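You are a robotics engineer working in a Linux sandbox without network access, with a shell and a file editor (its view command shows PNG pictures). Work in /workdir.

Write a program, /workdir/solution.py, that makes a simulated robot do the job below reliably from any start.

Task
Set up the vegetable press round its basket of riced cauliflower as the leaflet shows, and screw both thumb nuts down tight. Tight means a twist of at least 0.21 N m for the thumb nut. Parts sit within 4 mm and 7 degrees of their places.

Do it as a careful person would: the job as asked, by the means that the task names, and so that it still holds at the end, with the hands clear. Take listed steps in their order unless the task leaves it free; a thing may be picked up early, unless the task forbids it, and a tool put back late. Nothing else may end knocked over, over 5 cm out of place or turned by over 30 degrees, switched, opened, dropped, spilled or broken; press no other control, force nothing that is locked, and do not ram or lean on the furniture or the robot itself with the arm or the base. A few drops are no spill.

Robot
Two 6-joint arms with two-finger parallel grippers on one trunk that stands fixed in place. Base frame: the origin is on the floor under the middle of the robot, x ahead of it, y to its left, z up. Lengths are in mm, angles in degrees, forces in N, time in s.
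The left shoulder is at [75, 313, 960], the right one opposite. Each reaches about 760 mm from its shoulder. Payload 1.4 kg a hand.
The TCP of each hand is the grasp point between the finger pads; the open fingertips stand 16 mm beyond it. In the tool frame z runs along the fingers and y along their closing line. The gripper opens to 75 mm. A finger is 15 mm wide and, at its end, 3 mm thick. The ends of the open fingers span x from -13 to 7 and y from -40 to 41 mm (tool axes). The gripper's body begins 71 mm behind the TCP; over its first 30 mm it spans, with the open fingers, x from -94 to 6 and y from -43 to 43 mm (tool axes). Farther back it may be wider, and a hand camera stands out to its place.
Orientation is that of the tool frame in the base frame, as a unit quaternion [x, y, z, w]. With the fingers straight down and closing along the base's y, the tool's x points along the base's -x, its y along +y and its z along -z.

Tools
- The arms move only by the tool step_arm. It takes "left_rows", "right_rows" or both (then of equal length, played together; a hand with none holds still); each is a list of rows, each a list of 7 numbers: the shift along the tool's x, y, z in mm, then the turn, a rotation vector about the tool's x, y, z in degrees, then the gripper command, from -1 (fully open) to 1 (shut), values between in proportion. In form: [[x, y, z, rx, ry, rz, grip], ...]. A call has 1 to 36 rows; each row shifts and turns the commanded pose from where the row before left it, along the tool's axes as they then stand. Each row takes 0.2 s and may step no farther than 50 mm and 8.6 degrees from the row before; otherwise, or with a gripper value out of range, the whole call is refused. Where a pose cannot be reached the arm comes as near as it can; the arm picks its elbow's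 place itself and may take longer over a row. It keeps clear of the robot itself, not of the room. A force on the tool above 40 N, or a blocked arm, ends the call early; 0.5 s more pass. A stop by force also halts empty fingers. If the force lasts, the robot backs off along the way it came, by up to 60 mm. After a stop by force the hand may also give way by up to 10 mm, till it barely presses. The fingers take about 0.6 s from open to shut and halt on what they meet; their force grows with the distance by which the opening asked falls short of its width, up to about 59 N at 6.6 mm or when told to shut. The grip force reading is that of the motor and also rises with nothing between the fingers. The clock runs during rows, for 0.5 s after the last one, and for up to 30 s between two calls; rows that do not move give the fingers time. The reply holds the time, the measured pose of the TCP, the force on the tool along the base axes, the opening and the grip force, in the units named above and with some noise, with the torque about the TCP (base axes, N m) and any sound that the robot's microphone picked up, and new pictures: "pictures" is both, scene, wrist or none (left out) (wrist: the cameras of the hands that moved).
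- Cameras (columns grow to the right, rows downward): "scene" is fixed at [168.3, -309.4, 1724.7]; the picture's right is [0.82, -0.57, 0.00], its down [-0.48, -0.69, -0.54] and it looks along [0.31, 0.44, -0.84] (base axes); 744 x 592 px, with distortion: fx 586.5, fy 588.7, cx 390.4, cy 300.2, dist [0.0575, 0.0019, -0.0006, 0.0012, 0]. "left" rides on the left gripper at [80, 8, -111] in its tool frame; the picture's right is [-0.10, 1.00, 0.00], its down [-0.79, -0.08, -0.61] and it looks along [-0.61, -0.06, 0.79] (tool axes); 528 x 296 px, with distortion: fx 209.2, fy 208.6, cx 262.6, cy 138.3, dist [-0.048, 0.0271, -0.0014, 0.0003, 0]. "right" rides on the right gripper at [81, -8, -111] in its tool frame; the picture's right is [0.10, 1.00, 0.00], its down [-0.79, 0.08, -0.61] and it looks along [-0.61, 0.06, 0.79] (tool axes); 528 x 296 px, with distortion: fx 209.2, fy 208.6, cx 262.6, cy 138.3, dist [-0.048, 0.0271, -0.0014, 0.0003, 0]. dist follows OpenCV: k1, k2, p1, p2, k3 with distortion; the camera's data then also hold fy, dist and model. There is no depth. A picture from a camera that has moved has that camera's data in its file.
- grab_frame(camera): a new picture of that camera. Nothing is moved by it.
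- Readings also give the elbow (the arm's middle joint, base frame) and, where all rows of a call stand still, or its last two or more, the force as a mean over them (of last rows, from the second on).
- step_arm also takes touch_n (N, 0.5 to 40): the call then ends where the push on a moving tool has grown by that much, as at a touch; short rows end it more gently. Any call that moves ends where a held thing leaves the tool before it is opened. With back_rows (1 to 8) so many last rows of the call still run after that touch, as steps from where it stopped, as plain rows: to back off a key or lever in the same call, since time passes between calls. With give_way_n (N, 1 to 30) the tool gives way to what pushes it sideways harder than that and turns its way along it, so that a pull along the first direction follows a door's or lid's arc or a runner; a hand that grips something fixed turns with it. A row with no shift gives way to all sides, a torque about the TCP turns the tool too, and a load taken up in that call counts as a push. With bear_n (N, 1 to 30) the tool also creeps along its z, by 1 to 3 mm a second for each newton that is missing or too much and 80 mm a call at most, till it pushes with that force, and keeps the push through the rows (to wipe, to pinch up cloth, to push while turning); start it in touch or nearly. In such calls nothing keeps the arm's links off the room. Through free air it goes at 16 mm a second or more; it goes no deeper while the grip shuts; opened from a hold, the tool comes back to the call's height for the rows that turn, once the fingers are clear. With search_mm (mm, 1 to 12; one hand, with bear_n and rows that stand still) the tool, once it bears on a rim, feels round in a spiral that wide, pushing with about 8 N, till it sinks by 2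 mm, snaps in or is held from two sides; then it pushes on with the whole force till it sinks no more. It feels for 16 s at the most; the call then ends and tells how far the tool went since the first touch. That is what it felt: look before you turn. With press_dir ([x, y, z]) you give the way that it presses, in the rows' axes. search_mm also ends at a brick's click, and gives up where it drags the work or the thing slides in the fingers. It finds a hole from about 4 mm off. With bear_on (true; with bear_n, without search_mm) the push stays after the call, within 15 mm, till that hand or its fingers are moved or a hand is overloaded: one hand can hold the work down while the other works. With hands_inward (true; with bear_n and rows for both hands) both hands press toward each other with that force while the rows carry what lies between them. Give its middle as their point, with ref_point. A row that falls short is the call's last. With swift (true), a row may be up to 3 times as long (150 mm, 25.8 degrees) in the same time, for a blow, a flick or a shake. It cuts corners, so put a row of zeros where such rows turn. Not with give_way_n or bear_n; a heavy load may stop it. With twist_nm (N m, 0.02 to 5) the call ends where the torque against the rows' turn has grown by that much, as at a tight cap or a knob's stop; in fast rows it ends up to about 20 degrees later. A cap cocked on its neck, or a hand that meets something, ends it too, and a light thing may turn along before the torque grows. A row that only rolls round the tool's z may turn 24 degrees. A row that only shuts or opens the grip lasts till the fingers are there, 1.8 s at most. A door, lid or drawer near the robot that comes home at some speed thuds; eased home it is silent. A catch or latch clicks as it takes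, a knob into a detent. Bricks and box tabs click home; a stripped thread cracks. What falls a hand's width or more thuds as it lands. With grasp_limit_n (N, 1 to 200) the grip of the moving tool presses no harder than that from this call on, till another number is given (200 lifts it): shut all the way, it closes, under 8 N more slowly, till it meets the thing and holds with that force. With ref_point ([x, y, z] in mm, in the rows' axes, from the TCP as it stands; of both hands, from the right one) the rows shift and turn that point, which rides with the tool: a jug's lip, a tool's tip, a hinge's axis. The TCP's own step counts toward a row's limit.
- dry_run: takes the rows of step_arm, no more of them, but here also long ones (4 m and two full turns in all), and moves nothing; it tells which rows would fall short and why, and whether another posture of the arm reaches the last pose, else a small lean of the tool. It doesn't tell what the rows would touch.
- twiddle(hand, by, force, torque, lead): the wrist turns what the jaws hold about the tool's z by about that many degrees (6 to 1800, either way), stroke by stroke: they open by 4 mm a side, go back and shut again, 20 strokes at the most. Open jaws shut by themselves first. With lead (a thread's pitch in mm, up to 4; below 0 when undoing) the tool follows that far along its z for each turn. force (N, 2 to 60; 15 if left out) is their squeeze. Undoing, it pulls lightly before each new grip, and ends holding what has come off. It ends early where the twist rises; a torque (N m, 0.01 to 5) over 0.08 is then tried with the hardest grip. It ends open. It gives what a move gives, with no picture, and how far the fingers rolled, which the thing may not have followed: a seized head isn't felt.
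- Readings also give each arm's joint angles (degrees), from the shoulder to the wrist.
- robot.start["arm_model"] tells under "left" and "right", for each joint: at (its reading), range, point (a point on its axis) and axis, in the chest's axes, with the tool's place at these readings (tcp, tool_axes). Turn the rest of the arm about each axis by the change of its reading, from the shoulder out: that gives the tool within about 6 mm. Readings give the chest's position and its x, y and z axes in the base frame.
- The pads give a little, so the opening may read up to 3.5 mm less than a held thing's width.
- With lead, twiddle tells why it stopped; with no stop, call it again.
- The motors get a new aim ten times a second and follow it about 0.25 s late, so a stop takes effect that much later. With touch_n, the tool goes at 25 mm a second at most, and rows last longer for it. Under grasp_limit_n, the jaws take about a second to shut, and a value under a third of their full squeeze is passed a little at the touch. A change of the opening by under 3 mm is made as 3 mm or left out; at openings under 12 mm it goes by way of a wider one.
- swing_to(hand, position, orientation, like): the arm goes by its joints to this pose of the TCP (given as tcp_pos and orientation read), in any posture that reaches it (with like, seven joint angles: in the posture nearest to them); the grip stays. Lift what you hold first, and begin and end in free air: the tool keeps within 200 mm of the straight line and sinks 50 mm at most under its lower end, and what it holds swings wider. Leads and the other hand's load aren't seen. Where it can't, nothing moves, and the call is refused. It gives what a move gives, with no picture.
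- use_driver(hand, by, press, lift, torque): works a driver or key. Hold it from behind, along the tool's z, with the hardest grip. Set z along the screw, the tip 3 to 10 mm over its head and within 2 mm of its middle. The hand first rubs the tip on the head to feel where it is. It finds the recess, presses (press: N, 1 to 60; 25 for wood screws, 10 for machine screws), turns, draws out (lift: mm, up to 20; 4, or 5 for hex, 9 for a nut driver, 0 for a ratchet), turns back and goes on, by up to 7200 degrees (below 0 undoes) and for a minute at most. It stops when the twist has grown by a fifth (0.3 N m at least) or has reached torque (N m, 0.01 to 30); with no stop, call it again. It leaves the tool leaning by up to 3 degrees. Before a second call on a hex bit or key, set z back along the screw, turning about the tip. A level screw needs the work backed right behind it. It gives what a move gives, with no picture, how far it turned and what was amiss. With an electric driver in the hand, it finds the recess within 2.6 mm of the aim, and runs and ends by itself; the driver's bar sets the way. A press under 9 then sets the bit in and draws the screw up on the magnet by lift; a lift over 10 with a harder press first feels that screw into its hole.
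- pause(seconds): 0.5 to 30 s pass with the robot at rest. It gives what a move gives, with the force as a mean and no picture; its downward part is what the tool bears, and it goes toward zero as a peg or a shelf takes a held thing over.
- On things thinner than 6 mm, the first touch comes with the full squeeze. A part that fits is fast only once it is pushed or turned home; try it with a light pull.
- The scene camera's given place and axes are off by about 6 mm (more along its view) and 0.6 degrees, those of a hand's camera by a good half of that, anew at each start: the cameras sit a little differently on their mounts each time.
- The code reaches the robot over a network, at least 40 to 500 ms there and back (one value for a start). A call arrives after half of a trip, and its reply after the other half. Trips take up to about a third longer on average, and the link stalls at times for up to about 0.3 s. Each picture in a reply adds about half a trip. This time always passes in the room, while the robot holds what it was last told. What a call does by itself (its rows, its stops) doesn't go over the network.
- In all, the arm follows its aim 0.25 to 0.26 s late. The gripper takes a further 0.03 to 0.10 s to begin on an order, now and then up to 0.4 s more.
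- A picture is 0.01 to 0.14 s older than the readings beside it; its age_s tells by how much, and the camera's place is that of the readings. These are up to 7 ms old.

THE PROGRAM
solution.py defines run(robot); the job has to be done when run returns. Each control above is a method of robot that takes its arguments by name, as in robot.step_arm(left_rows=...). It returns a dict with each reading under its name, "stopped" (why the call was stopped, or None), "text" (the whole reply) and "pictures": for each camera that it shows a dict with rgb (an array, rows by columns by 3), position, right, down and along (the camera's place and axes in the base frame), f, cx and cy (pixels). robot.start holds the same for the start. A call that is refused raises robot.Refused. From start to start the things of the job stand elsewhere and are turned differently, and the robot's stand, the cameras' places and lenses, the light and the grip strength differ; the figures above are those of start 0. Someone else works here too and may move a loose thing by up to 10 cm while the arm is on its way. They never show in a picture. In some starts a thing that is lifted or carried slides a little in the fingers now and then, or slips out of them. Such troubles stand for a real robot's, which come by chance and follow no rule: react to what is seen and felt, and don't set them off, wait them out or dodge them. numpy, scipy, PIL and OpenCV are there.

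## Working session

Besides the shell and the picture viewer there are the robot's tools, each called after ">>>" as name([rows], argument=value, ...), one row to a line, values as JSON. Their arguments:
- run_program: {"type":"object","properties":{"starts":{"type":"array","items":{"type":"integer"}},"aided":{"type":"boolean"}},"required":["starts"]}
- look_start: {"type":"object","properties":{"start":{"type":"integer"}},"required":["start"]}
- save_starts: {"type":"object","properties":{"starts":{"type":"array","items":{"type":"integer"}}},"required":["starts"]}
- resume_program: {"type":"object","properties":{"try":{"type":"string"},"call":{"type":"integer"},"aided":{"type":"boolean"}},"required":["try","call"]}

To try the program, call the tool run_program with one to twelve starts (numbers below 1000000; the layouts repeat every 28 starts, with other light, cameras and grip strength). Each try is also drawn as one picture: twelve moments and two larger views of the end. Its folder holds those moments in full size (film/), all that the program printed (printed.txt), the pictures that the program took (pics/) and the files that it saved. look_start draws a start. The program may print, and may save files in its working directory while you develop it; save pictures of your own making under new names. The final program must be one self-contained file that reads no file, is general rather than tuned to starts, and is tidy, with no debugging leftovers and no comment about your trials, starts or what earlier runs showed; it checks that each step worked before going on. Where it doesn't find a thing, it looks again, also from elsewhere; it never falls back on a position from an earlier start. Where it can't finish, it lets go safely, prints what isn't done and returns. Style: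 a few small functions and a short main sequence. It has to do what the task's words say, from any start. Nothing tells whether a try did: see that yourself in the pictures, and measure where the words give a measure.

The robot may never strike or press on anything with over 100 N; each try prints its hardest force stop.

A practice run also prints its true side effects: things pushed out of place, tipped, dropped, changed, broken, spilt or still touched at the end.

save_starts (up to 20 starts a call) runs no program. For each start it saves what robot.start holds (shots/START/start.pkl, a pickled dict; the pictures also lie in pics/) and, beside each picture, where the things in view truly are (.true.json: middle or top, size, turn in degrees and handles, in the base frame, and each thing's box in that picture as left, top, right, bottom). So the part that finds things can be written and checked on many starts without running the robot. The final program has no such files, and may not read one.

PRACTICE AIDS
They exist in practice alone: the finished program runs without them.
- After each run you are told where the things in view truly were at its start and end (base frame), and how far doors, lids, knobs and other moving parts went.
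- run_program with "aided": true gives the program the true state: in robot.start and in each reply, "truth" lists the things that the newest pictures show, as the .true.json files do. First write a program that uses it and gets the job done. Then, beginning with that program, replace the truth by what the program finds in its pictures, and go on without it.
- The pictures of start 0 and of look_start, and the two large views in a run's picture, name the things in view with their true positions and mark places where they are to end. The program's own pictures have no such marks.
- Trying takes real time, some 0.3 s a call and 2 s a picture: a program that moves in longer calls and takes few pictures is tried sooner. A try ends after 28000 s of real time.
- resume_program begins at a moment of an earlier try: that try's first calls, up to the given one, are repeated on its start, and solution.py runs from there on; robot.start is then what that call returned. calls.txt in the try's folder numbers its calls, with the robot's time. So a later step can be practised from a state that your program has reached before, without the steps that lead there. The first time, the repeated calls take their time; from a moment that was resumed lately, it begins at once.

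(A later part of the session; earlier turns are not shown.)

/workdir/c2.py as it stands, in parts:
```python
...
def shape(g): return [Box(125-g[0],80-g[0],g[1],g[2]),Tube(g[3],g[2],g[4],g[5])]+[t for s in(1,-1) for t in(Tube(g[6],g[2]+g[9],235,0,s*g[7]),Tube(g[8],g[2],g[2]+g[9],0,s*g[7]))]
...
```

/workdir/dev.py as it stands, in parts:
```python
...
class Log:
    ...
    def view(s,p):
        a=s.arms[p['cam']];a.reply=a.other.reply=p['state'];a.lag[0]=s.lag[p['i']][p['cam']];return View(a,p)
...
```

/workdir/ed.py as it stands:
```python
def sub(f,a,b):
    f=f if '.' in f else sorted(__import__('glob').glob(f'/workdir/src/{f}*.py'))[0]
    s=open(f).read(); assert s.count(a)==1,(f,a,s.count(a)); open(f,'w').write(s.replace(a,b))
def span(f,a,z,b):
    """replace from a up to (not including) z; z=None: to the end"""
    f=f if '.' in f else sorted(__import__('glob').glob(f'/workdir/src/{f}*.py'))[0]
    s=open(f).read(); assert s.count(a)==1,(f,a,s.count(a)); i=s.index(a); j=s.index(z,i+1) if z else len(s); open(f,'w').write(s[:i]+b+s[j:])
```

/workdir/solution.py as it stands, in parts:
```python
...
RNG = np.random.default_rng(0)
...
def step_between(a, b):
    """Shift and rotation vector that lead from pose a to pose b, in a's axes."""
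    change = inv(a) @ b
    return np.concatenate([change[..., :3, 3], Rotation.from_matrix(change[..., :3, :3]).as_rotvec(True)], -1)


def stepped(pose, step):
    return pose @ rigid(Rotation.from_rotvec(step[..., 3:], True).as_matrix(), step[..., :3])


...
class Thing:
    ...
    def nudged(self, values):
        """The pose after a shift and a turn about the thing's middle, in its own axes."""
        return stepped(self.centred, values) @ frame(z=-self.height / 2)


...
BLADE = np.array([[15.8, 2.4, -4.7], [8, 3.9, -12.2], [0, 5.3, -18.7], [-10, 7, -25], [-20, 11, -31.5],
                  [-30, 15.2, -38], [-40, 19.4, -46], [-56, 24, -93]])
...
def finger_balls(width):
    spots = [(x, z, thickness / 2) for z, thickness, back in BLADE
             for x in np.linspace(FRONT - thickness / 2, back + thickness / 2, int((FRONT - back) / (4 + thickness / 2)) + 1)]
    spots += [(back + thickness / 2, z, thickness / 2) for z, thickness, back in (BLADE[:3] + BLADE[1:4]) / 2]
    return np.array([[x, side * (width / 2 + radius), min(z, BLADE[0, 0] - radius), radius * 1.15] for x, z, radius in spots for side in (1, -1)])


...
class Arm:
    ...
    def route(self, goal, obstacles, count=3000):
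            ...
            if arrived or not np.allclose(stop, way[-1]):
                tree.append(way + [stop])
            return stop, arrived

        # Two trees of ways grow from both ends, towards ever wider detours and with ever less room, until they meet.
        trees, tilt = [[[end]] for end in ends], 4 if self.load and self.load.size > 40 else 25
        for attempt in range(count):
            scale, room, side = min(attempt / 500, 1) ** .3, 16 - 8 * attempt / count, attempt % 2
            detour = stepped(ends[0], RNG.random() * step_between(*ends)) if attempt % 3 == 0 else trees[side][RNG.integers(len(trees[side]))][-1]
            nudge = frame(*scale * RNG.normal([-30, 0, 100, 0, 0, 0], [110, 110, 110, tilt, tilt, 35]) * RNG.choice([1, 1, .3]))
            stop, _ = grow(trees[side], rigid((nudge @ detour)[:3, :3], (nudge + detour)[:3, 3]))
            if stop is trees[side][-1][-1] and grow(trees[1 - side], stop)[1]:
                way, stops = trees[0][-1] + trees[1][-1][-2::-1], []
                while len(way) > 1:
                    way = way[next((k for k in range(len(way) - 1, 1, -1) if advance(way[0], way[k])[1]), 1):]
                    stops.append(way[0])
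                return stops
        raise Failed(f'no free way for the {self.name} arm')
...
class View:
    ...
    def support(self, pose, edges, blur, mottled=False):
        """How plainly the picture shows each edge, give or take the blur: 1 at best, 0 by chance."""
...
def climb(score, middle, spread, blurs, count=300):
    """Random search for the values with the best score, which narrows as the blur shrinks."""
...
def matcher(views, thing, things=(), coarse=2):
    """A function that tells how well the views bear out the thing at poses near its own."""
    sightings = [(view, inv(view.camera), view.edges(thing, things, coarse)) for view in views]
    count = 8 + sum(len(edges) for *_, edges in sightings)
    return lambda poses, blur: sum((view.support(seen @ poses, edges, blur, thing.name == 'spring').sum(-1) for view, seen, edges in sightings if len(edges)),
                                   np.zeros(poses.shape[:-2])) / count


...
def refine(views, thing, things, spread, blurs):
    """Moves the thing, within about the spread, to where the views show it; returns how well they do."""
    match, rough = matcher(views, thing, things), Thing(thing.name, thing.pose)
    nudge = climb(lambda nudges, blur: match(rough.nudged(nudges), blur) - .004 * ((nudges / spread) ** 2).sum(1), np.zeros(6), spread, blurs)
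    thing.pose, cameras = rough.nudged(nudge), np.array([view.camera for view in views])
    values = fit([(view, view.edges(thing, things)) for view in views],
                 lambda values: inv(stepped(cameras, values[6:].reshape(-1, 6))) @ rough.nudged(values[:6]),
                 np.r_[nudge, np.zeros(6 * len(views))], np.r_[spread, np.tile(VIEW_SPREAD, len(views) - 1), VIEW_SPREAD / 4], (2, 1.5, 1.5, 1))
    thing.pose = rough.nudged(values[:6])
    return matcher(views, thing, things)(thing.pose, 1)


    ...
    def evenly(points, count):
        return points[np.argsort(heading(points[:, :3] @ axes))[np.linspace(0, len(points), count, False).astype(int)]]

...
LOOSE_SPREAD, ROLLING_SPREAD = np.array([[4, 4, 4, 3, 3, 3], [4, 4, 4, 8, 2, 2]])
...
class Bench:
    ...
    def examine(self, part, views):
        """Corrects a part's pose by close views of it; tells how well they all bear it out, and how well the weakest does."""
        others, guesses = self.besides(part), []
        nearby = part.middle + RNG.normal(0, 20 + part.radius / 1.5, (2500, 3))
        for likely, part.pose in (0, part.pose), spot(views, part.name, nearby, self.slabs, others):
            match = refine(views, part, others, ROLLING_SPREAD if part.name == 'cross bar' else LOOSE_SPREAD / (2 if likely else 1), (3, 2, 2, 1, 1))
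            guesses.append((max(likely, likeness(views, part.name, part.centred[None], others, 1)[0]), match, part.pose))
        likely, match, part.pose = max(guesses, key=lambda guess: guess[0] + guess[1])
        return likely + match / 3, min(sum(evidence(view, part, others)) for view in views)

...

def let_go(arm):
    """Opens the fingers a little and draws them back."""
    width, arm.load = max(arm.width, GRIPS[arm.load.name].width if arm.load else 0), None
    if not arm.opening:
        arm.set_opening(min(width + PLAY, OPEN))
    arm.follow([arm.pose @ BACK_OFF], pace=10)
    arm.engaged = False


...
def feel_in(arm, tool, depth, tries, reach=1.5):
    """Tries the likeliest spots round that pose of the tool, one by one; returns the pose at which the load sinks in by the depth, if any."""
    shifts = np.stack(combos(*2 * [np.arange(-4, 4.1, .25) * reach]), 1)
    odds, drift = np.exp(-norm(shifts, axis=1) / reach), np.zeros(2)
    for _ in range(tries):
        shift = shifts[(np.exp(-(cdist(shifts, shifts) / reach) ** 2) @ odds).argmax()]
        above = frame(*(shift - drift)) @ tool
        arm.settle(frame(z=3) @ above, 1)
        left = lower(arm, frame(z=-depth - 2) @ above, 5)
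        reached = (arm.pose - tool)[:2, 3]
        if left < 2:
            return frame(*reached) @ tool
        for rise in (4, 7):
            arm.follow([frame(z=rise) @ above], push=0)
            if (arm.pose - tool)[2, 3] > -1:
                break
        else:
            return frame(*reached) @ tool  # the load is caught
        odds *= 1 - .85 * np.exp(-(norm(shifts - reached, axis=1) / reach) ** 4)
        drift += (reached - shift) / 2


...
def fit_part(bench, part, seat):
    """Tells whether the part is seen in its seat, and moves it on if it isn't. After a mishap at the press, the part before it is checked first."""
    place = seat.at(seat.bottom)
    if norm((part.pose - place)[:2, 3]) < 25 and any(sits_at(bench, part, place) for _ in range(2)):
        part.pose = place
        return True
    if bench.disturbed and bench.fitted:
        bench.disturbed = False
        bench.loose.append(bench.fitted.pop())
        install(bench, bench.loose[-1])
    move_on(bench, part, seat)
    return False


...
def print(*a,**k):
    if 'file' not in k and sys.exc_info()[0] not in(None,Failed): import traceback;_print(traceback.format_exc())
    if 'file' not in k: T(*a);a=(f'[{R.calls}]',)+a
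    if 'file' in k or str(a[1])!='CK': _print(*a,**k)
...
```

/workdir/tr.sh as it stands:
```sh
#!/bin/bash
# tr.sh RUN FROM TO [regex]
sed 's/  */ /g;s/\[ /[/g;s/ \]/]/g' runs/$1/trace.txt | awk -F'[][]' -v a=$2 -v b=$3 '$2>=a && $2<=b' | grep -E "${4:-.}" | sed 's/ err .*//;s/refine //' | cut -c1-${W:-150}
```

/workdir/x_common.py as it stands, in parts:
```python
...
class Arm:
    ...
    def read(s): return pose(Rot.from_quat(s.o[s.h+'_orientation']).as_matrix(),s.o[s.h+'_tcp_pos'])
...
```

```bash
cd /workdir && cat src/c_spot.py; W=120 ./tr.sh 040_start377 190 260
```

```text
# ---------------------------------------------------------------- spotting loose parts

# The angles by which each part can lie tipped on level ground.
LEANS = {'drain grid': (0,), 'basket': (0,), 'drip pan': (0,), 'press plate': (0,), 'pusher block': (0, 90), 'collar': (0, 0, 90),
         'thumb nut': (0, 46, 90, 180), 'spring': (0, 90, 90), 'cross bar': (0,)}
EYES = frame(*combos(0, 0, 0, 0, np.arange(6, 180, 12), np.arange(0, 360, 20)))


@cache
def templates(name):
    """What a part shows to each side, from its middle.

    That is 32 edges in order all round; 16 points on the part, 16 beside it and the mouth of its bore; and how rich in edges the side is.
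    """
    part, rings, patches, lengths = Thing(name, frame()), [], [], []
    shape, margin = part.shape[:1] if name == 'cross bar' else part.shape, 3 + part.size / 12
    steps = np.linspace(-1, 1, 45) * (part.size + margin)
    screen = np.dstack([*np.meshgrid(steps, steps), np.zeros((45, 45))])

    def evenly(points, count):
        return points[np.argsort(heading(points[:, :3] @ axes))[np.linspace(0, len(points), count, False).astype(int)]]

    for axes in EYES[:, :3, :3]:
        eye, points = part.middle + 300 * axes[:, 2], screen @ axes.T
        edges = outline(shape, eye, .7 + part.radius / 30) - [*part.middle, 0, 0, 0]
        edges = edges[np.unique((edges[:, :3] @ axes[:, :2] * 12 / part.size).round(), axis=0, return_index=True)[1]]
        rings.append(evenly(edges, 32))
        lengths.append(len(edges))
        away = distance_transform_edt(~hidden(shape, 2 * (part.middle + points) - eye, eye), steps[1] - steps[0])
        patches.append([*evenly(points[away == 0], 16), *evenly(points[abs(away / margin - 1) < .25], 16), np.sign(axes[2, 2]) * part.middle])
    return np.float32(rings), np.float32(patches), lengths / np.mean(lengths) - 1


def pitted(views, points, things):
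    """How plainly the views show a hole at each point; a point that none of them shows stays doubtful."""
    total, weights = np.full(len(points), .06), np.full(len(points), .3)
    for view in views:
        shown = view.shows(points, things)
        if shown.any():
            seen = carry(inv(view.camera), points[shown])
            weight = (250 / norm(seen, axis=1).clip(250)) ** 2
            total[shown] += weight * sample(view.pits, view.project(seen[:, None]))[:, 0, 1]
            weights[shown] += weight
    return total / weights


def likeness(views, name, poses, things, blur):
    """How well the views bear out a part's edges all round, its colour and its holes, with its middle at each of many poses."""
    total, weights = np.zeros((len(poses), 8)), np.full((len(poses), 1), .4)
    for view in views:
        shown = view.shows(poses[:, :3, 3], things)
        if shown.any():
            seen = np.float32(inv(view.camera) @ poses[shown])
            sides = ((seen[:, None, :3, 3] @ seen[:, :3, :3])[:, 0] @ np.float32(EYES[:, :3, 2].T)).argmin(1)
            edges, points, richness = (template[sides] for template in templates(name))
            quarters, pixels = view.support(seen, edges, blur).reshape(-1, 4, 8).mean(2), view.project(carry(seen, points))
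            tints = sample(view.coloured_like(name), pixels[:, :32]).reshape(-1, 2, 16).mean(2)
            weight = (250 / norm(seen[:, :3, 3:], axis=1).clip(250)) ** 2
            total[shown] += weight * np.c_[quarters, tints, sample(view.pits, pixels[:, 32:])[..., 0], richness]
            weights[shown] += weight
    *quarters, inside, outside, bore, richness = (total / weights).T
    scores = (np.mean(quarters, 0) + np.min(quarters, 0)) * np.minimum(.25 + inside, .5) + .5 * inside - .3 * outside
    if name in ('collar', 'thumb nut'):
        scores += .2 * (bore - .4) + .3 * richness
    if name == 'cross bar':
        holes = [pitted(views, (poses @ [x, 0, 9, 1])[:, :3], things) for x in (ROD_X, -ROD_X)]
        scores = .33 * scores + .35 * (np.mean(holes, 0) + np.min(holes, 0))
    return scores


def evidence(view, part, things):
    """How well one view bears out a part where it is thought to be: its likeness, and the match of its edges."""
    return likeness([view], part.name, part.centred[None], things, 1.5)[0], matcher([view], part, things)(part.pose, 1)


def ground(points, slabs):
    """The height of the table, or of a slab on it, under each point."""
    heights = np.full(points.shape[:-1], float(TABLE))
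    for slab in slabs:
        box = slab.shape[0]
        heights[(abs((points - slab.pose[:3, 3]) @ slab.pose[:3, :2]) < box[:2]).all(-1)] = TABLE + box.high + ROUNDING
    return heights


def in_batches(function, values):
    return np.concatenate([function(batch) for batch in np.array_split(values, 1 + len(values) // 2500)])


def spot(views, name, places, slabs, things):
    """The likeness and the pose of the likeliest such part that rests near one of the places and is none of the things."""
    part = Thing(name, frame())
    skin = part.skin() - part.middle

    def thrown(somewhere):
        pitch = RNG.choice(LEANS[name], len(somewhere)) + RNG.normal(0, 200 / part.size, len(somewhere))
        return frame(*somewhere[:, :2].T, pitch=pitch, yaw=RNG.uniform(0, 360, len(somewhere)))

    def drop_and_rate(poses):
        points = carry(np.float32(poses), np.float32(skin))
        floors = ground(points, slabs)
        lifts = (floors - points[..., 2]).max(1)
        poses[:, 2, 3] += lifts * (abs(lifts) > 1.5)
        askew = abs(lean(poses)[:, None] - LEANS[name]).min(1) - 500 / part.size * (np.ptp(floors, 1) > 0)
        free = np.min([thing.distance(poses[:, :3, 3] + [0, 0, 3]) for thing in things], 0) > 4.3
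        free &= cdist(poses[:, :3, 3], [thing.middle for thing in things if thing.name != 'peg']).min(1) > 15
        return np.where(free, likeness(views, name, poses, things, blur) - (askew - 3).clip(0, 20) / part.size / 10, -9)

    if name == 'cross bar':
        holes = np.repeat(places * [1, 1, 0], 8, 0) + RNG.uniform([-4, -4, TABLE + 16], [4, 4, TABLE + 30], (8 * len(places), 3))
        holes = holes[np.argsort(-in_batches(lambda batch: pitted(views, batch, things), holes))[:200]]
        poses = thrown(np.repeat(holes, 150, 0)) @ frame(ROD_X)
    else:
        poses = thrown(np.repeat(places, len(LEANS[name]), 0))
    for blur, count in zip(np.geomspace(2 + min(part.size, 70) / 25, 1, 9), (300, 100, 60, 40, 30, 20, 20, 10, 10)):
        scores = in_batches(drop_and_rate, poses)
        ranked = poses[np.argsort(-scores)]
        kinds = np.c_[ranked[:, :2, 3] / 25, ranked[:, :3, 2] * 1.2].round()
        best = ranked[np.sort(np.unique(kinds, axis=0, return_index=True)[1])[:count]]
        parents = np.resize(best, (int(300 * count ** .5), 4, 4))
        nudges = frame(*RNG.normal(0, blur * np.r_[1.2, 1.2, .5, np.array([35, 35, 70]) / part.size], (len(parents), 6)).T)
        children = rigid((nudges @ parents)[:, :3, :3], (nudges + parents)[:, :3, 3])
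        poses = np.concatenate([best, children, thrown(children[:10 * count, :3, 3])])
    return scores.max(), best[0] @ frame(z=-part.height / 2)
[193] spot press plate 2 2500 0.94 [332. -241. 764.] 1
[193] examine 0.64 [0.62 0.62] d [0.3 0.5 0.] [-0.2 -2.6 -0.] lean 0.2
[193] examine 0.65 [0.63 0.63] d [-0. -0.2 0.4] [-1. -0.5 -0.] lean 0.2
[193] examined press plate [1.16 1.44] [332. -241. 765.] 0
[193] take press plate right tilt 20 [332. -241. 765.] 0
[196] take 0.63 [0.61 0.6 0.6] d [0.3 0.5 -0.3] [-0.1 0.1 -0.] lean 0.1
[203] ! ['stopped in row 4 (right hand): the held thing left the tool; the commanded pose is now the measured one']
[203] Trying again: the press plate has slipped out of the fingers.
[210] spot press plate 2 2500 0.8 [332. -240. 763.] 1
[210] examine 0.19 [0.29 0.06] d [-2.8 -1.4 -14.6] [1. 0.8 0.5] lean 1.5
[210] examine 0.65 [0.62 0.62] d [0.2 -0.9 1.2] [-0.5 0.1 -0.] lean 0.2
[210] examined press plate [1.02 1.2] [332. -241. 765.] 0
[210] take press plate right tilt -20 [332. -241. 765.] 0
[213] take 0.63 [0.62 0.6 0.56] d [-0.4 0.3 -0.] [0. -0. -0.] lean 0.2
[223] width 20.9 [-0.9 0. 0.3]
[227] align 0.55 [0.47 0.58] d [0.1 -0.2 -0.7] [0.5 -0.8 0.2] lean 1.5
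[233] align 0.57 [0.45 0.59 0.57] d [-0.2 0.5 -0.] [0.4 1.9 0.] lean 0.4
[246] lower feel_in 11.1 left -1.3 4 calls [0.8 0.6 -1.3] [427.8 59.1 840.7]
[248] lower set_in 10.7 left 0.1 2 calls [1. 0.8 0.1] [428.7 59.9 830.1]
[255] sits_at 0.44 [0.36 0.45] d [1.6 1.6 -1.] [0.6 -0.1 -0.] lean 0.6
[255] CK 255 press plate
[255] == pusher block
[259] spot pusher block 2 2500 0.93 [295. 323. 777.] 1
[259] examine 0.63 [0.51 0.69] d [2.5 -1.8 -1.6] [-1. -0.6 0.4] lean 0.4
[259] examine 0.65 [0.56 0.68] d [-0.1 -1.4 -1.3] [-0.4 0.7 -0.] lean 0.2
[259] examined pusher block [1.14 1.27] [296. 322. 776.] 0
[259] take pusher block left tilt 20 [296. 322. 776.] 0
```

```bash
cd /workdir && cat src/*.py main.txt > solution.py && python - <<'E'
import ast,re,collections
s=open('solution.py').read();t=ast.parse(s)
names=[n.name for n in ast.walk(t) if isinstance(n,(ast.FunctionDef,ast.ClassDef))]+[x.id for n in t.body if isinstance(n,ast.Assign) for tg in n.targets for x in ast.walk(tg) if isinstance(x,ast.Name)]+[a.asname or a.name for n in t.body if isinstance(n,(ast.Import,ast.ImportFrom)) for a in n.names]
print('unused',[n for n in names if len(re.findall(r'\b'+n+r'\b',s))<2])
print('dups',[n for n,c in collections.Counter(n.name for n in t.body if isinstance(n,(ast.FunctionDef,ast.ClassDef))).items() if c>1])
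for f in ast.walk(t):
    if isinstance(f,ast.FunctionDef):
        st={x.id for x in ast.walk(f) if isinstance(x,ast.Name) and isinstance(x.ctx,ast.Store)}|{a.arg for a in f.args.args}
        ld={x.id for x in ast.walk(f) if isinstance(x,ast.Name) and isinstance(x.ctx,ast.Load)}
        if st-ld-{'_','self'}: print(f.name,st-ld-{'_','self'})
for i,l in enumerate(s.split('\n')):
    if len(l)>140: print(i+1,len(l),l.strip()[:60])
print(re.findall(r'print\(.*|open\(.*|truth.*',s))
E
head -c 600 runs/040_start351/calls.txt; env | grep -i "thread"
```

```text
unused []
dups []
weigh_slips {'score'}
209 146 return np.array([[x, side * (width / 2 + radius), min(z, BLA
340 146 detour = stepped(ends[0], RNG.random() * step_between(*ends)
673 158 return lambda poses, blur: sum((view.support(seen @ poses, e
683 142 nudge = climb(lambda nudges, blur: match(rough.nudged(nudges
687 144 np.r_[nudge, np.zeros(6 * len(views))], np.r_[spread, np.til
821 142 patches.append([*evenly(points[away == 0], 16), *evenly(poin
1099 149 match = refine(views, part, others, ROLLING_SPREAD if part.n
1366 142 """Tries the likeliest spots round that pose of the tool, on
1443 148 """Tells whether the part is seen in its seat, and moves it 
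["print(f'Trying again: {trouble}.')", "print(f'Stopped: {trouble}. Not done:', *(f'fitting a {name},' for name in missing), 'tightening the thumb nuts.')"]
1 2.5 s step_arm
2 5.0 s step_arm
3 6.3 s step_arm
4 7.2 s step_arm
5 9.1 s step_arm
6 10.1 s step_arm
7 12.5 s step_arm
8 13.4 s step_arm
9 15.3 s step_arm
10 16.2 s step_arm
11 18.2 s step_arm
12 19.1 s step_arm
13 20.6 s step_arm
14 21.5 s step_arm
15 23.4 s step_arm
16 24.3 s step_arm
17 26.8 s step_arm
18 27.7 s step_arm
19 29.5 s step_arm
20 30.4 s step_arm
21 32.6 s step_arm
22 33.5 s step_arm
23 43.4 s step_arm
24 44.3 s step_arm
25 48.7 s step_arm
26 49.6 s step_arm
27 51.6 s step_arm
28 52.5 s step_arm
29 56.7 s step_arm
30 57.6 s step_arm
31 61.0 s step_arm
32 61.9 s step_arm
```

```bash
cd /workdir && python - <<'E'
from ed import *
sub('b','''    return np.array([[x, side * (width / 2 + radius), min(z, BLADE[0, 0] - radius), radius * 1.15] for x, z, radius in spots for side in (1, -1)])''',
'''    return np.array([[x, side * (width / 2 + radius), min(z, BLADE[0, 0] - radius), radius * 1.15]
                     for x, z, radius in spots for side in (1, -1)])''')
sub('b','''            detour = stepped(ends[0], RNG.random() * step_between(*ends)) if attempt % 3 == 0 else trees[side][RNG.integers(len(trees[side]))][-1]
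''','''            if attempt % 3:
                detour = trees[side][RNG.integers(len(trees[side]))][-1]
            else:
                detour = stepped(ends[0], RNG.random() * step_between(*ends))
''')
sub('c_si','''    return lambda poses, blur: sum((view.support(seen @ poses, edges, blur, thing.name == 'spring').sum(-1) for view, seen, edges in sightings if len(edges)),
                                   np.zeros(poses.shape[:-2])) / count
''','''
    def match(poses, blur):
        supports = (view.support(seen @ poses, edges, blur, thing.name == 'spring').sum(-1) for view, seen, edges in sightings if len(edges))
        return sum(supports, np.zeros(poses.shape[:-2])) / count

    return match
''')
sub('c_si','''    nudge = climb(lambda nudges, blur: match(rough.nudged(nudges), blur) - .004 * ((nudges / spread) ** 2).sum(1), np.zeros(6), spread, blurs)''',
'''    nudge = climb(lambda nudges, blur: match(rough.nudged(nudges), blur) - .004 * ((nudges / spread) ** 2).sum(1),
                  np.zeros(6), spread, blurs)''')
sub('c_si','''np.r_[nudge, np.zeros(6 * len(views))], np.r_[spread,''','''np.r_[nudge, np.zeros(6 * len(views))],
                 np.r_[spread,''')
sub('c_sp','''        patches.append([*evenly(points[away == 0], 16), *evenly(points[abs(away / margin - 1) < .25], 16), np.sign(axes[2, 2]) * part.middle])''',
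'''        inside, beside = points[away == 0], points[abs(away / margin - 1) < .25]
        patches.append([*evenly(inside, 16), *evenly(beside, 16), np.sign(axes[2, 2]) * part.middle])''')
sub('d','''            match = refine(views, part, others, ROLLING_SPREAD if part.name == 'cross bar' else LOOSE_SPREAD / (2 if likely else 1), (3, 2, 2, 1, 1))''',
'''            spread = ROLLING_SPREAD if part.name == 'cross bar' else LOOSE_SPREAD / (2 if likely else 1)
            match = refine(views, part, others, spread, (3, 2, 2, 1, 1))''')
sub('f','''"""Tries the likeliest spots round that pose of the tool, one by one; returns the pose at which the load sinks in by the depth, if any."""''',
'''"""Tries the likeliest spots round that pose of the tool; returns the pose at which the load sinks in by the depth, if any."""''')
sub('f','''"""Tells whether the part is seen in its seat, and moves it on if it isn't. After a mishap at the press, the part before it is checked first."""''',
'''"""Tells whether the part is seen in its seat, and moves it on if it isn't.

    After a mishap at the press, the part before it is checked first.
    """''')
sub('f','''    let_go(arm)
    return tight
''','''    let_go(arm)
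    if tight:
        print(f'A thumb nut has come tight, with a twist of {twists[-1] - np.median(twists):.2f} N m.')
    return tight
''')
E
cat src/*.py main.txt > solution.py && python -c "import solution" && awk 'length>140' solution.py | wc -l; cp solution.py final_041.py
```

```text
1
```

>>> run_program(starts=[420,423,425,427,432,434,436,438])

```text
start 420: the program ran to its end; ended at 1875 s after 1032 calls; force stops 0; side effects: none; picture: runs/041_start420/film.png
truly, at the start (base frame, mm): press base middle [419.0, 266.0, 857.0], turned -178.0 degrees; drip pan middle [541.0, 580.0, 760.0], turned -84.0 degrees; drain grid middle [330.0, 568.0, 760.0], turned 170.0 degrees; press basket middle [657.0, -51.0, 785.0], turned 66.0 degrees; press plate middle [466.0, -72.0, 765.0], turned -84.0 degrees; pusher block middle [349.0, 434.0, 778.0], turned 94.0 degrees; cross bar middle [545.0, -213.0, 756.0], turned -150.0 degrees; spring middle [631.0, 459.0, 766.0], turned 106.0 degrees; spring collar middle [542.0, 427.0, 752.0], turned -12.0 degrees; spring middle [655.0, 66.0, 766.0], turned 79.0 degrees; spring collar middle [531.0, 70.0, 750.0], turned -5.0 degrees; thumb nut middle [449.0, 414.0, 758.0], turned -84.0 degrees; thumb nut middle [376.0, 60.0, 754.0], turned 141.0 degrees; parts board middle [531.0, -70.0, 751.0], turned -84.0 degrees; parts board middle [468.0, 517.0, 751.0], turned -84.0 degrees
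truly, at the end (base frame, mm): press base middle [419.0, 266.0, 857.0], turned -178.0 degrees; drip pan middle [419.0, 265.0, 782.0], turned -36.0 degrees; drain grid middle [420.0, 266.0, 785.0], turned -160.0 degrees; press basket middle [420.0, 267.0, 816.0], turned 91.0 degrees; press plate middle [421.0, 266.0, 846.0], turned -112.0 degrees; pusher block middle [420.0, 266.0, 869.0], turned -17.0 degrees; cross bar middle [419.0, 265.0, 908.0], turned -178.0 degrees; spring middle [515.0, 268.0, 935.0], turned 72.0 degrees; spring collar middle [515.0, 268.0, 957.0], turned -111.0 degrees; thumb nut middle [324.0, 263.0, 972.0], turned 72.0 degrees; thumb nut middle [514.0, 269.0, 972.0], turned 35.0 degrees; parts board middle [468.0, 517.0, 751.0], turned -84.0 degrees
Trying again: the fingers have not got hold of the basket.
Trying again: the cross bar has slipped out of the fingers.
A thumb nut has come tight, with a twist of 0.37 N m.
A thumb nut has come tight, with a twist of 0.87 N m.

start 423: the program ran to its end; ended at 2135 s after 1196 calls; force stops 0; side effects: none; picture: runs/041_start423/film.png
truly, at the start (base frame, mm): press base middle [438.0, 98.0, 857.0], turned 154.0 degrees; drip pan middle [530.0, 450.0, 760.0], turned -93.0 degrees; drain grid middle [357.0, 532.0, 760.0], turned -63.0 degrees; press basket middle [638.0, -182.0, 777.0], turned -145.0 degrees; press plate middle [353.0, -182.0, 765.0], turned -93.0 degrees; pusher block middle [316.0, 395.0, 778.0], turned 91.0 degrees; cross bar middle [432.0, -315.0, 757.0], turned -89.0 degrees; spring middle [546.0, 271.0, 766.0], turned 24.0 degrees; spring collar middle [487.0, 297.0, 752.0], turned -93.0 degrees; spring middle [602.0, -70.0, 758.0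], turned -103.0 degrees; spring collar middle [305.0, -58.0, 752.0], turned 142.0 degrees; thumb nut middle [442.0, 238.0, 756.0], turned -126.0 degrees; thumb nut middle [352.0, -69.0, 758.0], turned -176.0 degrees; parts board middle [418.0, -190.0, 751.0], turned -93.0 degrees; parts board middle [447.0, 399.0, 751.0], turned -93.0 degrees
truly, at the end (base frame, mm): press base middle [438.0, 98.0, 857.0], turned 154.0 degrees; drip pan middle [438.0, 99.0, 782.0], turned -71.0 degrees; drain grid middle [439.0, 98.0, 785.0], turned -125.0 degrees; press basket middle [439.0, 99.0, 816.0], turned -129.0 degrees; press plate middle [440.0, 98.0, 846.0], turned -115.0 degrees; pusher block middle [439.0, 97.0, 869.0], turned 54.0 degrees; cross bar middle [438.0, 98.0, 908.0], turned -26.0 degrees; spring middle [524.0, 55.0, 935.0], turned 26.0 degrees; spring collar middle [524.0, 56.0, 957.0], turned -148.0 degrees; spring middle [353.0, 139.0, 934.0], turned -92.0 degrees; spring collar middle [354.0, 140.0, 957.0], turned -101.0 degrees; thumb nut middle [523.0, 56.0, 972.0], turned 15.0 degrees; thumb nut middle [353.0, 140.0, 972.0], turned -54.0 degrees; parts board middle [418.0, -190.0, 751.0], turned -93.0 degrees; parts board middle [447.0, 399.0, 751.0], turned -93.0 degrees
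A thumb nut has come tight, with a twist of 0.36 N m.
A thumb nut has come tight, with a twist of 0.65 N m.

start 425: the program ran to its end; ended at 2002 s after 977 calls; force stops 0; side effects: none; picture: runs/041_start425/film.png
truly, at the start (base frame, mm): press base middle [362.0, -34.0, 857.0], turned -94.0 degrees; drip pan middle [447.0, 318.0, 760.0], turned -92.0 degrees; drain grid middle [251.0, 399.0, 760.0], turned -36.0 degrees; press basket middle [577.0, -295.0, 777.0], turned 143.0 degrees; press plate middle [274.0, -315.0, 765.0], turned -92.0 degrees; pusher block middle [416.0, 188.0, 778.0], turned -26.0 degrees; cross bar middle [294.0, -445.0, 757.0], turned 9.0 degrees; spring middle [478.0, 208.0, 766.0], turned 79.0 degrees; spring collar middle [432.0, 120.0, 749.0], turned 68.0 degrees; spring middle [428.0, -233.0, 766.0], turned 44.0 degrees; spring collar middle [277.0, -199.0, 752.0], turned 122.0 degrees; thumb nut middle [330.0, 168.0, 758.0], turned -92.0 degrees; thumb nut middle [213.0, -158.0, 756.0], turned -176.0 degrees; parts board middle [364.0, 267.0, 751.0], turned -92.0 degrees; parts board middle [339.0, -323.0, 751.0], turned -92.0 degrees; press leaflet middle [644.0, 305.0, 873.0], turned -93.0 degrees
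truly, at the end (base frame, mm): press base middle [362.0, -34.0, 857.0], turned -94.0 degrees; drip pan middle [362.0, -33.0, 782.0], turned 131.0 degrees; drain grid middle [362.0, -33.0, 785.0], turned -66.0 degrees; press basket middle [363.0, -32.0, 816.0], turned 173.0 degrees; press plate middle [362.0, -32.0, 846.0], turned -9.0 degrees; pusher block middle [362.0, -33.0, 869.0], turned 52.0 degrees; cross bar middle [363.0, -33.0, 908.0], turned 86.0 degrees; spring middle [368.0, 62.0, 935.0], turned 111.0 degrees; spring collar middle [369.0, 61.0, 957.0], turned 104.0 degrees; spring middle [356.0, -128.0, 934.0], turned 25.0 degrees; spring collar middle [356.0, -128.0, 957.0], turned -45.0 degrees; thumb nut middle [356.0, -129.0, 972.0], turned 106.0 degrees; thumb nut middle [368.0, 61.0, 972.0], turned 101.0 degrees; parts board middle [339.0, -323.0, 751.0], turned -92.0 degrees; parts board middle [364.0, 267.0, 751.0], turned -92.0 degrees; press leaflet middle [644.0, 305.0, 873.0], turned -93.0 degrees
Trying again: the press plate has slipped out of the fingers.
Trying again: the fingers do not get round the thumb nut.
A thumb nut has come tight, with a twist of 0.89 N m.
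A thumb nut has come tight, with a twist of 0.87 N m.

start 427: the program ran to its end; ended at 1940 s after 1071 calls; force stops 0; side effects: none; picture: runs/041_start427/film.png
truly, at the start (base frame, mm): press base middle [404.0, 186.0, 857.0], turned 28.0 degrees; drip pan middle [431.0, 552.0, 760.0], turned -84.0 degrees; drain grid middle [230.0, 567.0, 760.0], turned -50.0 degrees; press basket middle [613.0, -77.0, 782.0], turned -77.0 degrees; press plate middle [363.0, -96.0, 765.0], turned -86.0 degrees; pusher block middle [281.0, 405.0, 778.0], turned -158.0 degrees; cross bar middle [391.0, -251.0, 755.0], turned 31.0 degrees; spring middle [536.0, 427.0, 758.0], turned 64.0 degrees; spring collar middle [202.0, 371.0, 749.0], turned 92.0 degrees; spring middle [531.0, -142.0, 766.0], turned -65.0 degrees; spring collar middle [438.0, 17.0, 752.0], turned -44.0 degrees; thumb nut middle [393.0, 330.0, 756.0], turned 0.0 degrees; thumb nut middle [310.0, -9.0, 758.0], turned -139.0 degrees; parts board middle [357.0, 489.0, 751.0], turned -84.0 degrees; parts board middle [428.0, -96.0, 751.0], turned -86.0 degrees; press leaflet middle [662.0, 520.0, 873.0], turned -84.0 degrees
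truly, at the end (base frame, mm): press base middle [404.0, 186.0, 857.0], turned 28.0 degrees; drip pan middle [404.0, 185.0, 782.0], turned -20.0 degrees; drain grid middle [405.0, 186.0, 785.0], turned -142.0 degrees; press basket middle [406.0, 186.0, 816.0], turned -19.0 degrees; press plate middle [405.0, 186.0, 846.0], turned -94.0 degrees; pusher block middle [405.0, 187.0, 869.0], turned -163.0 degrees; cross bar middle [404.0, 185.0, 908.0], turned 28.0 degrees; spring middle [488.0, 230.0, 935.0], turned 48.0 degrees; spring collar middle [489.0, 230.0, 957.0], turned 169.0 degrees; spring middle [321.0, 141.0, 934.0], turned 7.0 degrees; thumb nut middle [488.0, 230.0, 972.0], turned 58.0 degrees; thumb nut middle [320.0, 142.0, 972.0], turned -60.0 degrees; parts board middle [357.0, 489.0, 751.0], turned -84.0 degrees; parts board middle [428.0, -96.0, 751.0], turned -86.0 degrees
A thumb nut has come tight, with a twist of 0.48 N m.
A thumb nut has come tight, with a twist of 0.69 N m.

start 432: the program ran to its end; ended at 1649 s after 971 calls; force stops 0; side effects: none; picture: runs/041_start432/film.png
truly, at the start (base frame, mm): press base middle [339.0, -4.0, 857.0], turned 173.0 degrees; drip pan middle [429.0, 366.0, 760.0], turned -90.0 degrees; drain grid middle [225.0, 453.0, 759.0], turned 65.0 degrees; press basket middle [613.0, -231.0, 777.0], turned 119.0 degrees; press plate middle [289.0, -280.0, 765.0], turned -89.0 degrees; pusher block middle [239.0, 217.0, 778.0], turned -90.0 degrees; cross bar middle [311.0, -449.0, 755.0], turned -30.0 degrees; spring middle [522.0, 233.0, 758.0], turned 25.0 degrees; spring collar middle [413.0, 202.0, 752.0], turned -110.0 degrees; spring middle [463.0, -314.0, 766.0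], turned -93.0 degrees; spring collar middle [408.0, -136.0, 748.0], turned 115.0 degrees; thumb nut middle [319.0, 211.0, 758.0], turned -90.0 degrees; thumb nut middle [246.0, -167.0, 758.0], turned 102.0 degrees; parts board middle [349.0, 311.0, 751.0], turned -90.0 degrees; parts board middle [354.0, -284.0, 751.0], turned -89.0 degrees; press leaflet middle [650.0, 271.0, 873.0], turned -89.0 degrees
truly, at the end (base frame, mm): press base middle [339.0, -4.0, 857.0], turned 173.0 degrees; drip pan middle [338.0, -4.0, 782.0], turned -97.0 degrees; drain grid middle [339.0, -3.0, 785.0], turned 44.0 degrees; press basket middle [340.0, -3.0, 816.0], turned 65.0 degrees; press plate middle [340.0, -5.0, 846.0], turned -87.0 degrees; pusher block middle [340.0, -5.0, 869.0], turned 23.0 degrees; cross bar middle [339.0, -5.0, 908.0], turned -7.0 degrees; spring middle [434.0, -15.0, 935.0], turned -4.0 degrees; spring collar middle [246.0, 7.0, 957.0], turned -154.0 degrees; spring middle [246.0, 7.0, 934.0], turned -83.0 degrees; spring collar middle [434.0, -15.0, 957.0], turned 53.0 degrees; thumb nut middle [245.0, 8.0, 972.0], turned 73.0 degrees; thumb nut middle [433.0, -15.0, 972.0], turned 30.0 degrees; parts board middle [354.0, -284.0, 751.0], turned -89.0 degrees; parts board middle [349.0, 311.0, 751.0], turned -90.0 degrees
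A thumb nut has come tight, with a twist of 0.59 N m.
A thumb nut has come tight, with a twist of 0.51 N m.

start 434: the program ran to its end; ended at 1803 s after 1152 calls; force stops 0; side effects: none; picture: runs/041_start434/film.png
truly, at the start (base frame, mm): press base middle [472.0, 165.0, 857.0], turned 7.0 degrees; drip pan middle [528.0, 492.0, 760.0], turned -90.0 degrees; drain grid middle [333.0, 552.0, 760.0], turned -23.0 degrees; press basket middle [617.0, -139.0, 785.0], turned -79.0 degrees; press plate middle [400.0, -147.0, 765.0], turned -89.0 degrees; pusher block middle [340.0, 374.0, 778.0], turned -130.0 degrees; cross bar middle [447.0, -309.0, 755.0], turned -35.0 degrees; spring middle [587.0, 331.0, 766.0], turned -158.0 degrees; spring collar middle [476.0, 331.0, 752.0], turned 35.0 degrees; spring middle [544.0, -26.0, 766.0], turned -74.0 degrees; spring collar middle [342.0, -32.0, 752.0], turned -120.0 degrees; thumb nut middle [419.0, 337.0, 758.0], turned -90.0 degrees; thumb nut middle [401.0, -45.0, 758.0], turned -88.0 degrees; parts board middle [448.0, 437.0, 751.0], turned -90.0 degrees; parts board middle [466.0, -150.0, 751.0], turned -89.0 degrees
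truly, at the end (base frame, mm): press base middle [472.0, 166.0, 857.0], turned 7.0 degrees; drip pan middle [473.0, 165.0, 782.0], turned -38.0 degrees; drain grid middle [472.0, 166.0, 785.0], turned -15.0 degrees; press basket middle [472.0, 165.0, 816.0], turned -39.0 degrees; press plate middle [473.0, 164.0, 846.0], turned -109.0 degrees; pusher block middle [473.0, 165.0, 869.0], turned 66.0 degrees; cross bar middle [472.0, 165.0, 908.0], turned 7.0 degrees; spring middle [378.0, 153.0, 934.0], turned 174.0 degrees; spring collar middle [378.0, 153.0, 957.0], turned -8.0 degrees; spring middle [566.0, 176.0, 935.0], turned -60.0 degrees; spring collar middle [566.0, 177.0, 957.0], turned -86.0 degrees; thumb nut middle [377.0, 154.0, 972.0], turned -7.0 degrees; thumb nut middle [566.0, 177.0, 972.0], turned -67.0 degrees; parts board middle [448.0, 437.0, 751.0], turned -90.0 degrees; parts board middle [466.0, -150.0, 751.0], turned -89.0 degrees
A thumb nut has come tight, with a twist of 0.43 N m.
A thumb nut has come tight, with a twist of 0.37 N m.

start 436: the program ran to its end; ended at 1803 s after 1107 calls; force stops 0; side effects: none; picture: runs/041_start436/film.png
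truly, at the start (base frame, mm): press base middle [467.0, -149.0, 857.0], turned 152.0 degrees; drip pan middle [730.0, 68.0, 760.0], turned -128.0 degrees; drain grid middle [601.0, 170.0, 760.0], turned -128.0 degrees; press basket middle [344.0, -484.0, 785.0], turned 176.0 degrees; press plate middle [221.0, -346.0, 765.0], turned -128.0 degrees; pusher block middle [471.0, 109.0, 778.0], turned 16.0 degrees; cross bar middle [180.0, -536.0, 753.0], turned 133.0 degrees; spring middle [656.0, -50.0, 766.0], turned -44.0 degrees; spring collar middle [612.0, -67.0, 752.0], turned 143.0 degrees; spring middle [444.0, -324.0, 758.0], turned -101.0 degrees; spring collar middle [320.0, -303.0, 752.0], turned 67.0 degrees; thumb nut middle [560.0, 2.0, 758.0], turned -35.0 degrees; thumb nut middle [264.0, -220.0, 758.0], turned -111.0 degrees; parts board middle [269.0, -390.0, 751.0], turned -128.0 degrees
truly, at the end (base frame, mm): press base middle [467.0, -149.0, 857.0], turned 152.0 degrees; drip pan middle [467.0, -149.0, 782.0], turned 154.0 degrees; drain grid middle [466.0, -150.0, 785.0], turned -169.0 degrees; press basket middle [467.0, -149.0, 816.0], turned 151.0 degrees; press plate middle [468.0, -150.0, 846.0], turned -171.0 degrees; pusher block middle [468.0, -150.0, 869.0], turned 27.0 degrees; cross bar middle [468.0, -150.0, 908.0], turned 152.0 degrees; spring middle [550.0, -195.0, 935.0], turned -35.0 degrees; spring collar middle [550.0, -194.0, 957.0], turned 155.0 degrees; spring middle [383.0, -105.0, 934.0], turned -36.0 degrees; spring collar middle [383.0, -104.0, 957.0], turned 23.0 degrees; thumb nut middle [383.0, -104.0, 972.0], turned 47.0 degrees; thumb nut middle [551.0, -194.0, 972.0], turned 166.0 degrees; parts board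 middle [269.0, -390.0, 751.0], turned -128.0 degrees
A thumb nut has come tight, with a twist of 0.93 N m.
A thumb nut has come tight, with a twist of 0.43 N m.

start 438: the program ran to its end; ended at 1785 s after 1160 calls; force stops 0; side effects: none; picture: runs/041_start438/film.png
truly, at the start (base frame, mm): press base middle [457.0, 143.0, 857.0], turned -89.0 degrees; drip pan middle [508.0, 493.0, 760.0], turned -89.0 degrees; drain grid middle [323.0, 529.0, 760.0], turned 22.0 degrees; press basket middle [643.0, -66.0, 777.0], turned 39.0 degrees; press plate middle [370.0, -148.0, 765.0], turned -89.0 degrees; pusher block middle [325.0, 407.0, 778.0], turned 130.0 degrees; cross bar middle [596.0, -321.0, 749.0], turned 30.0 degrees; spring middle [561.0, 276.0, 748.0], turned -88.0 degrees; spring collar middle [489.0, 294.0, 749.0], turned 159.0 degrees; spring middle [565.0, -162.0, 766.0], turned -105.0 degrees; spring collar middle [459.0, -27.0, 752.0], turned 149.0 degrees; thumb nut middle [406.0, 282.0, 756.0], turned 1.0 degrees; thumb nut middle [409.0, -25.0, 758.0], turned -177.0 degrees; parts board middle [435.0, -153.0, 751.0], turned -89.0 degrees; parts board middle [429.0, 437.0, 751.0], turned -89.0 degrees
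truly, at the end (base frame, mm): press base middle [457.0, 143.0, 857.0], turned -89.0 degrees; drip pan middle [456.0, 142.0, 782.0], turned 47.0 degrees; drain grid middle [457.0, 144.0, 785.0], turned -93.0 degrees; press basket middle [457.0, 144.0, 816.0], turned 54.0 degrees; press plate middle [457.0, 143.0, 846.0], turned -24.0 degrees; pusher block middle [458.0, 143.0, 869.0], turned -174.0 degrees; cross bar middle [457.0, 142.0, 908.0], turned -90.0 degrees; spring middle [456.0, 238.0, 935.0], turned -51.0 degrees; spring collar middle [457.0, 238.0, 957.0], turned -165.0 degrees; spring middle [457.0, 48.0, 934.0], turned -81.0 degrees; spring collar middle [458.0, 48.0, 957.0], turned 102.0 degrees; thumb nut middle [456.0, 238.0, 972.0], turned -47.0 degrees; thumb nut middle [458.0, 48.0, 972.0], turned -95.0 degrees; parts board middle [429.0, 437.0, 751.0], turned -89.0 degrees; parts board middle [434.0, -153.0, 751.0], turned -89.0 degrees
Trying again: the fingers do not get round the spring.
A thumb nut has come tight, with a twist of 0.79 N m.
A thumb nut has come tight, with a twist of 0.55 N m.
```

```bash
cd /workdir; cmp solution.py final_041.py && echo same; ls runs/041_start420 ; ls runs/041_start420/pics | tail -4; cat > z1.py <<'E'
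import sys,glob,cv2,numpy as np
rows=[]
for r in sys.argv[1:]:
    F=sorted(glob.glob(f'runs/{r}/pics/*.png')+glob.glob(f'runs/{r}/pics/*.jpg'))[-4:]
    I=[cv2.resize(cv2.imread(f)[:190,154:374],None,fx=1.25,fy=1.25,interpolation=cv2.INTER_CUBIC) for f in F]
    for i,f in zip(I,F): cv2.putText(i,r[-3:]+' '+f.split('/')[-1][:-4],(3,13),0,.45,(0,0,0),3);cv2.putText(i,r[-3:]+' '+f.split('/')[-1][:-4],(3,13),0,.45,(0,255,255),1)
    rows.append(np.hstack(I))
cv2.imwrite('v/a.png',np.vstack(rows))
E
python z1.py 041_start420 041_start427
```

```text
same
calls.txt
film
film.png
pics
printed.txt
solution.py
862_left.json
862_left.png
998_left.json
998_left.png
```

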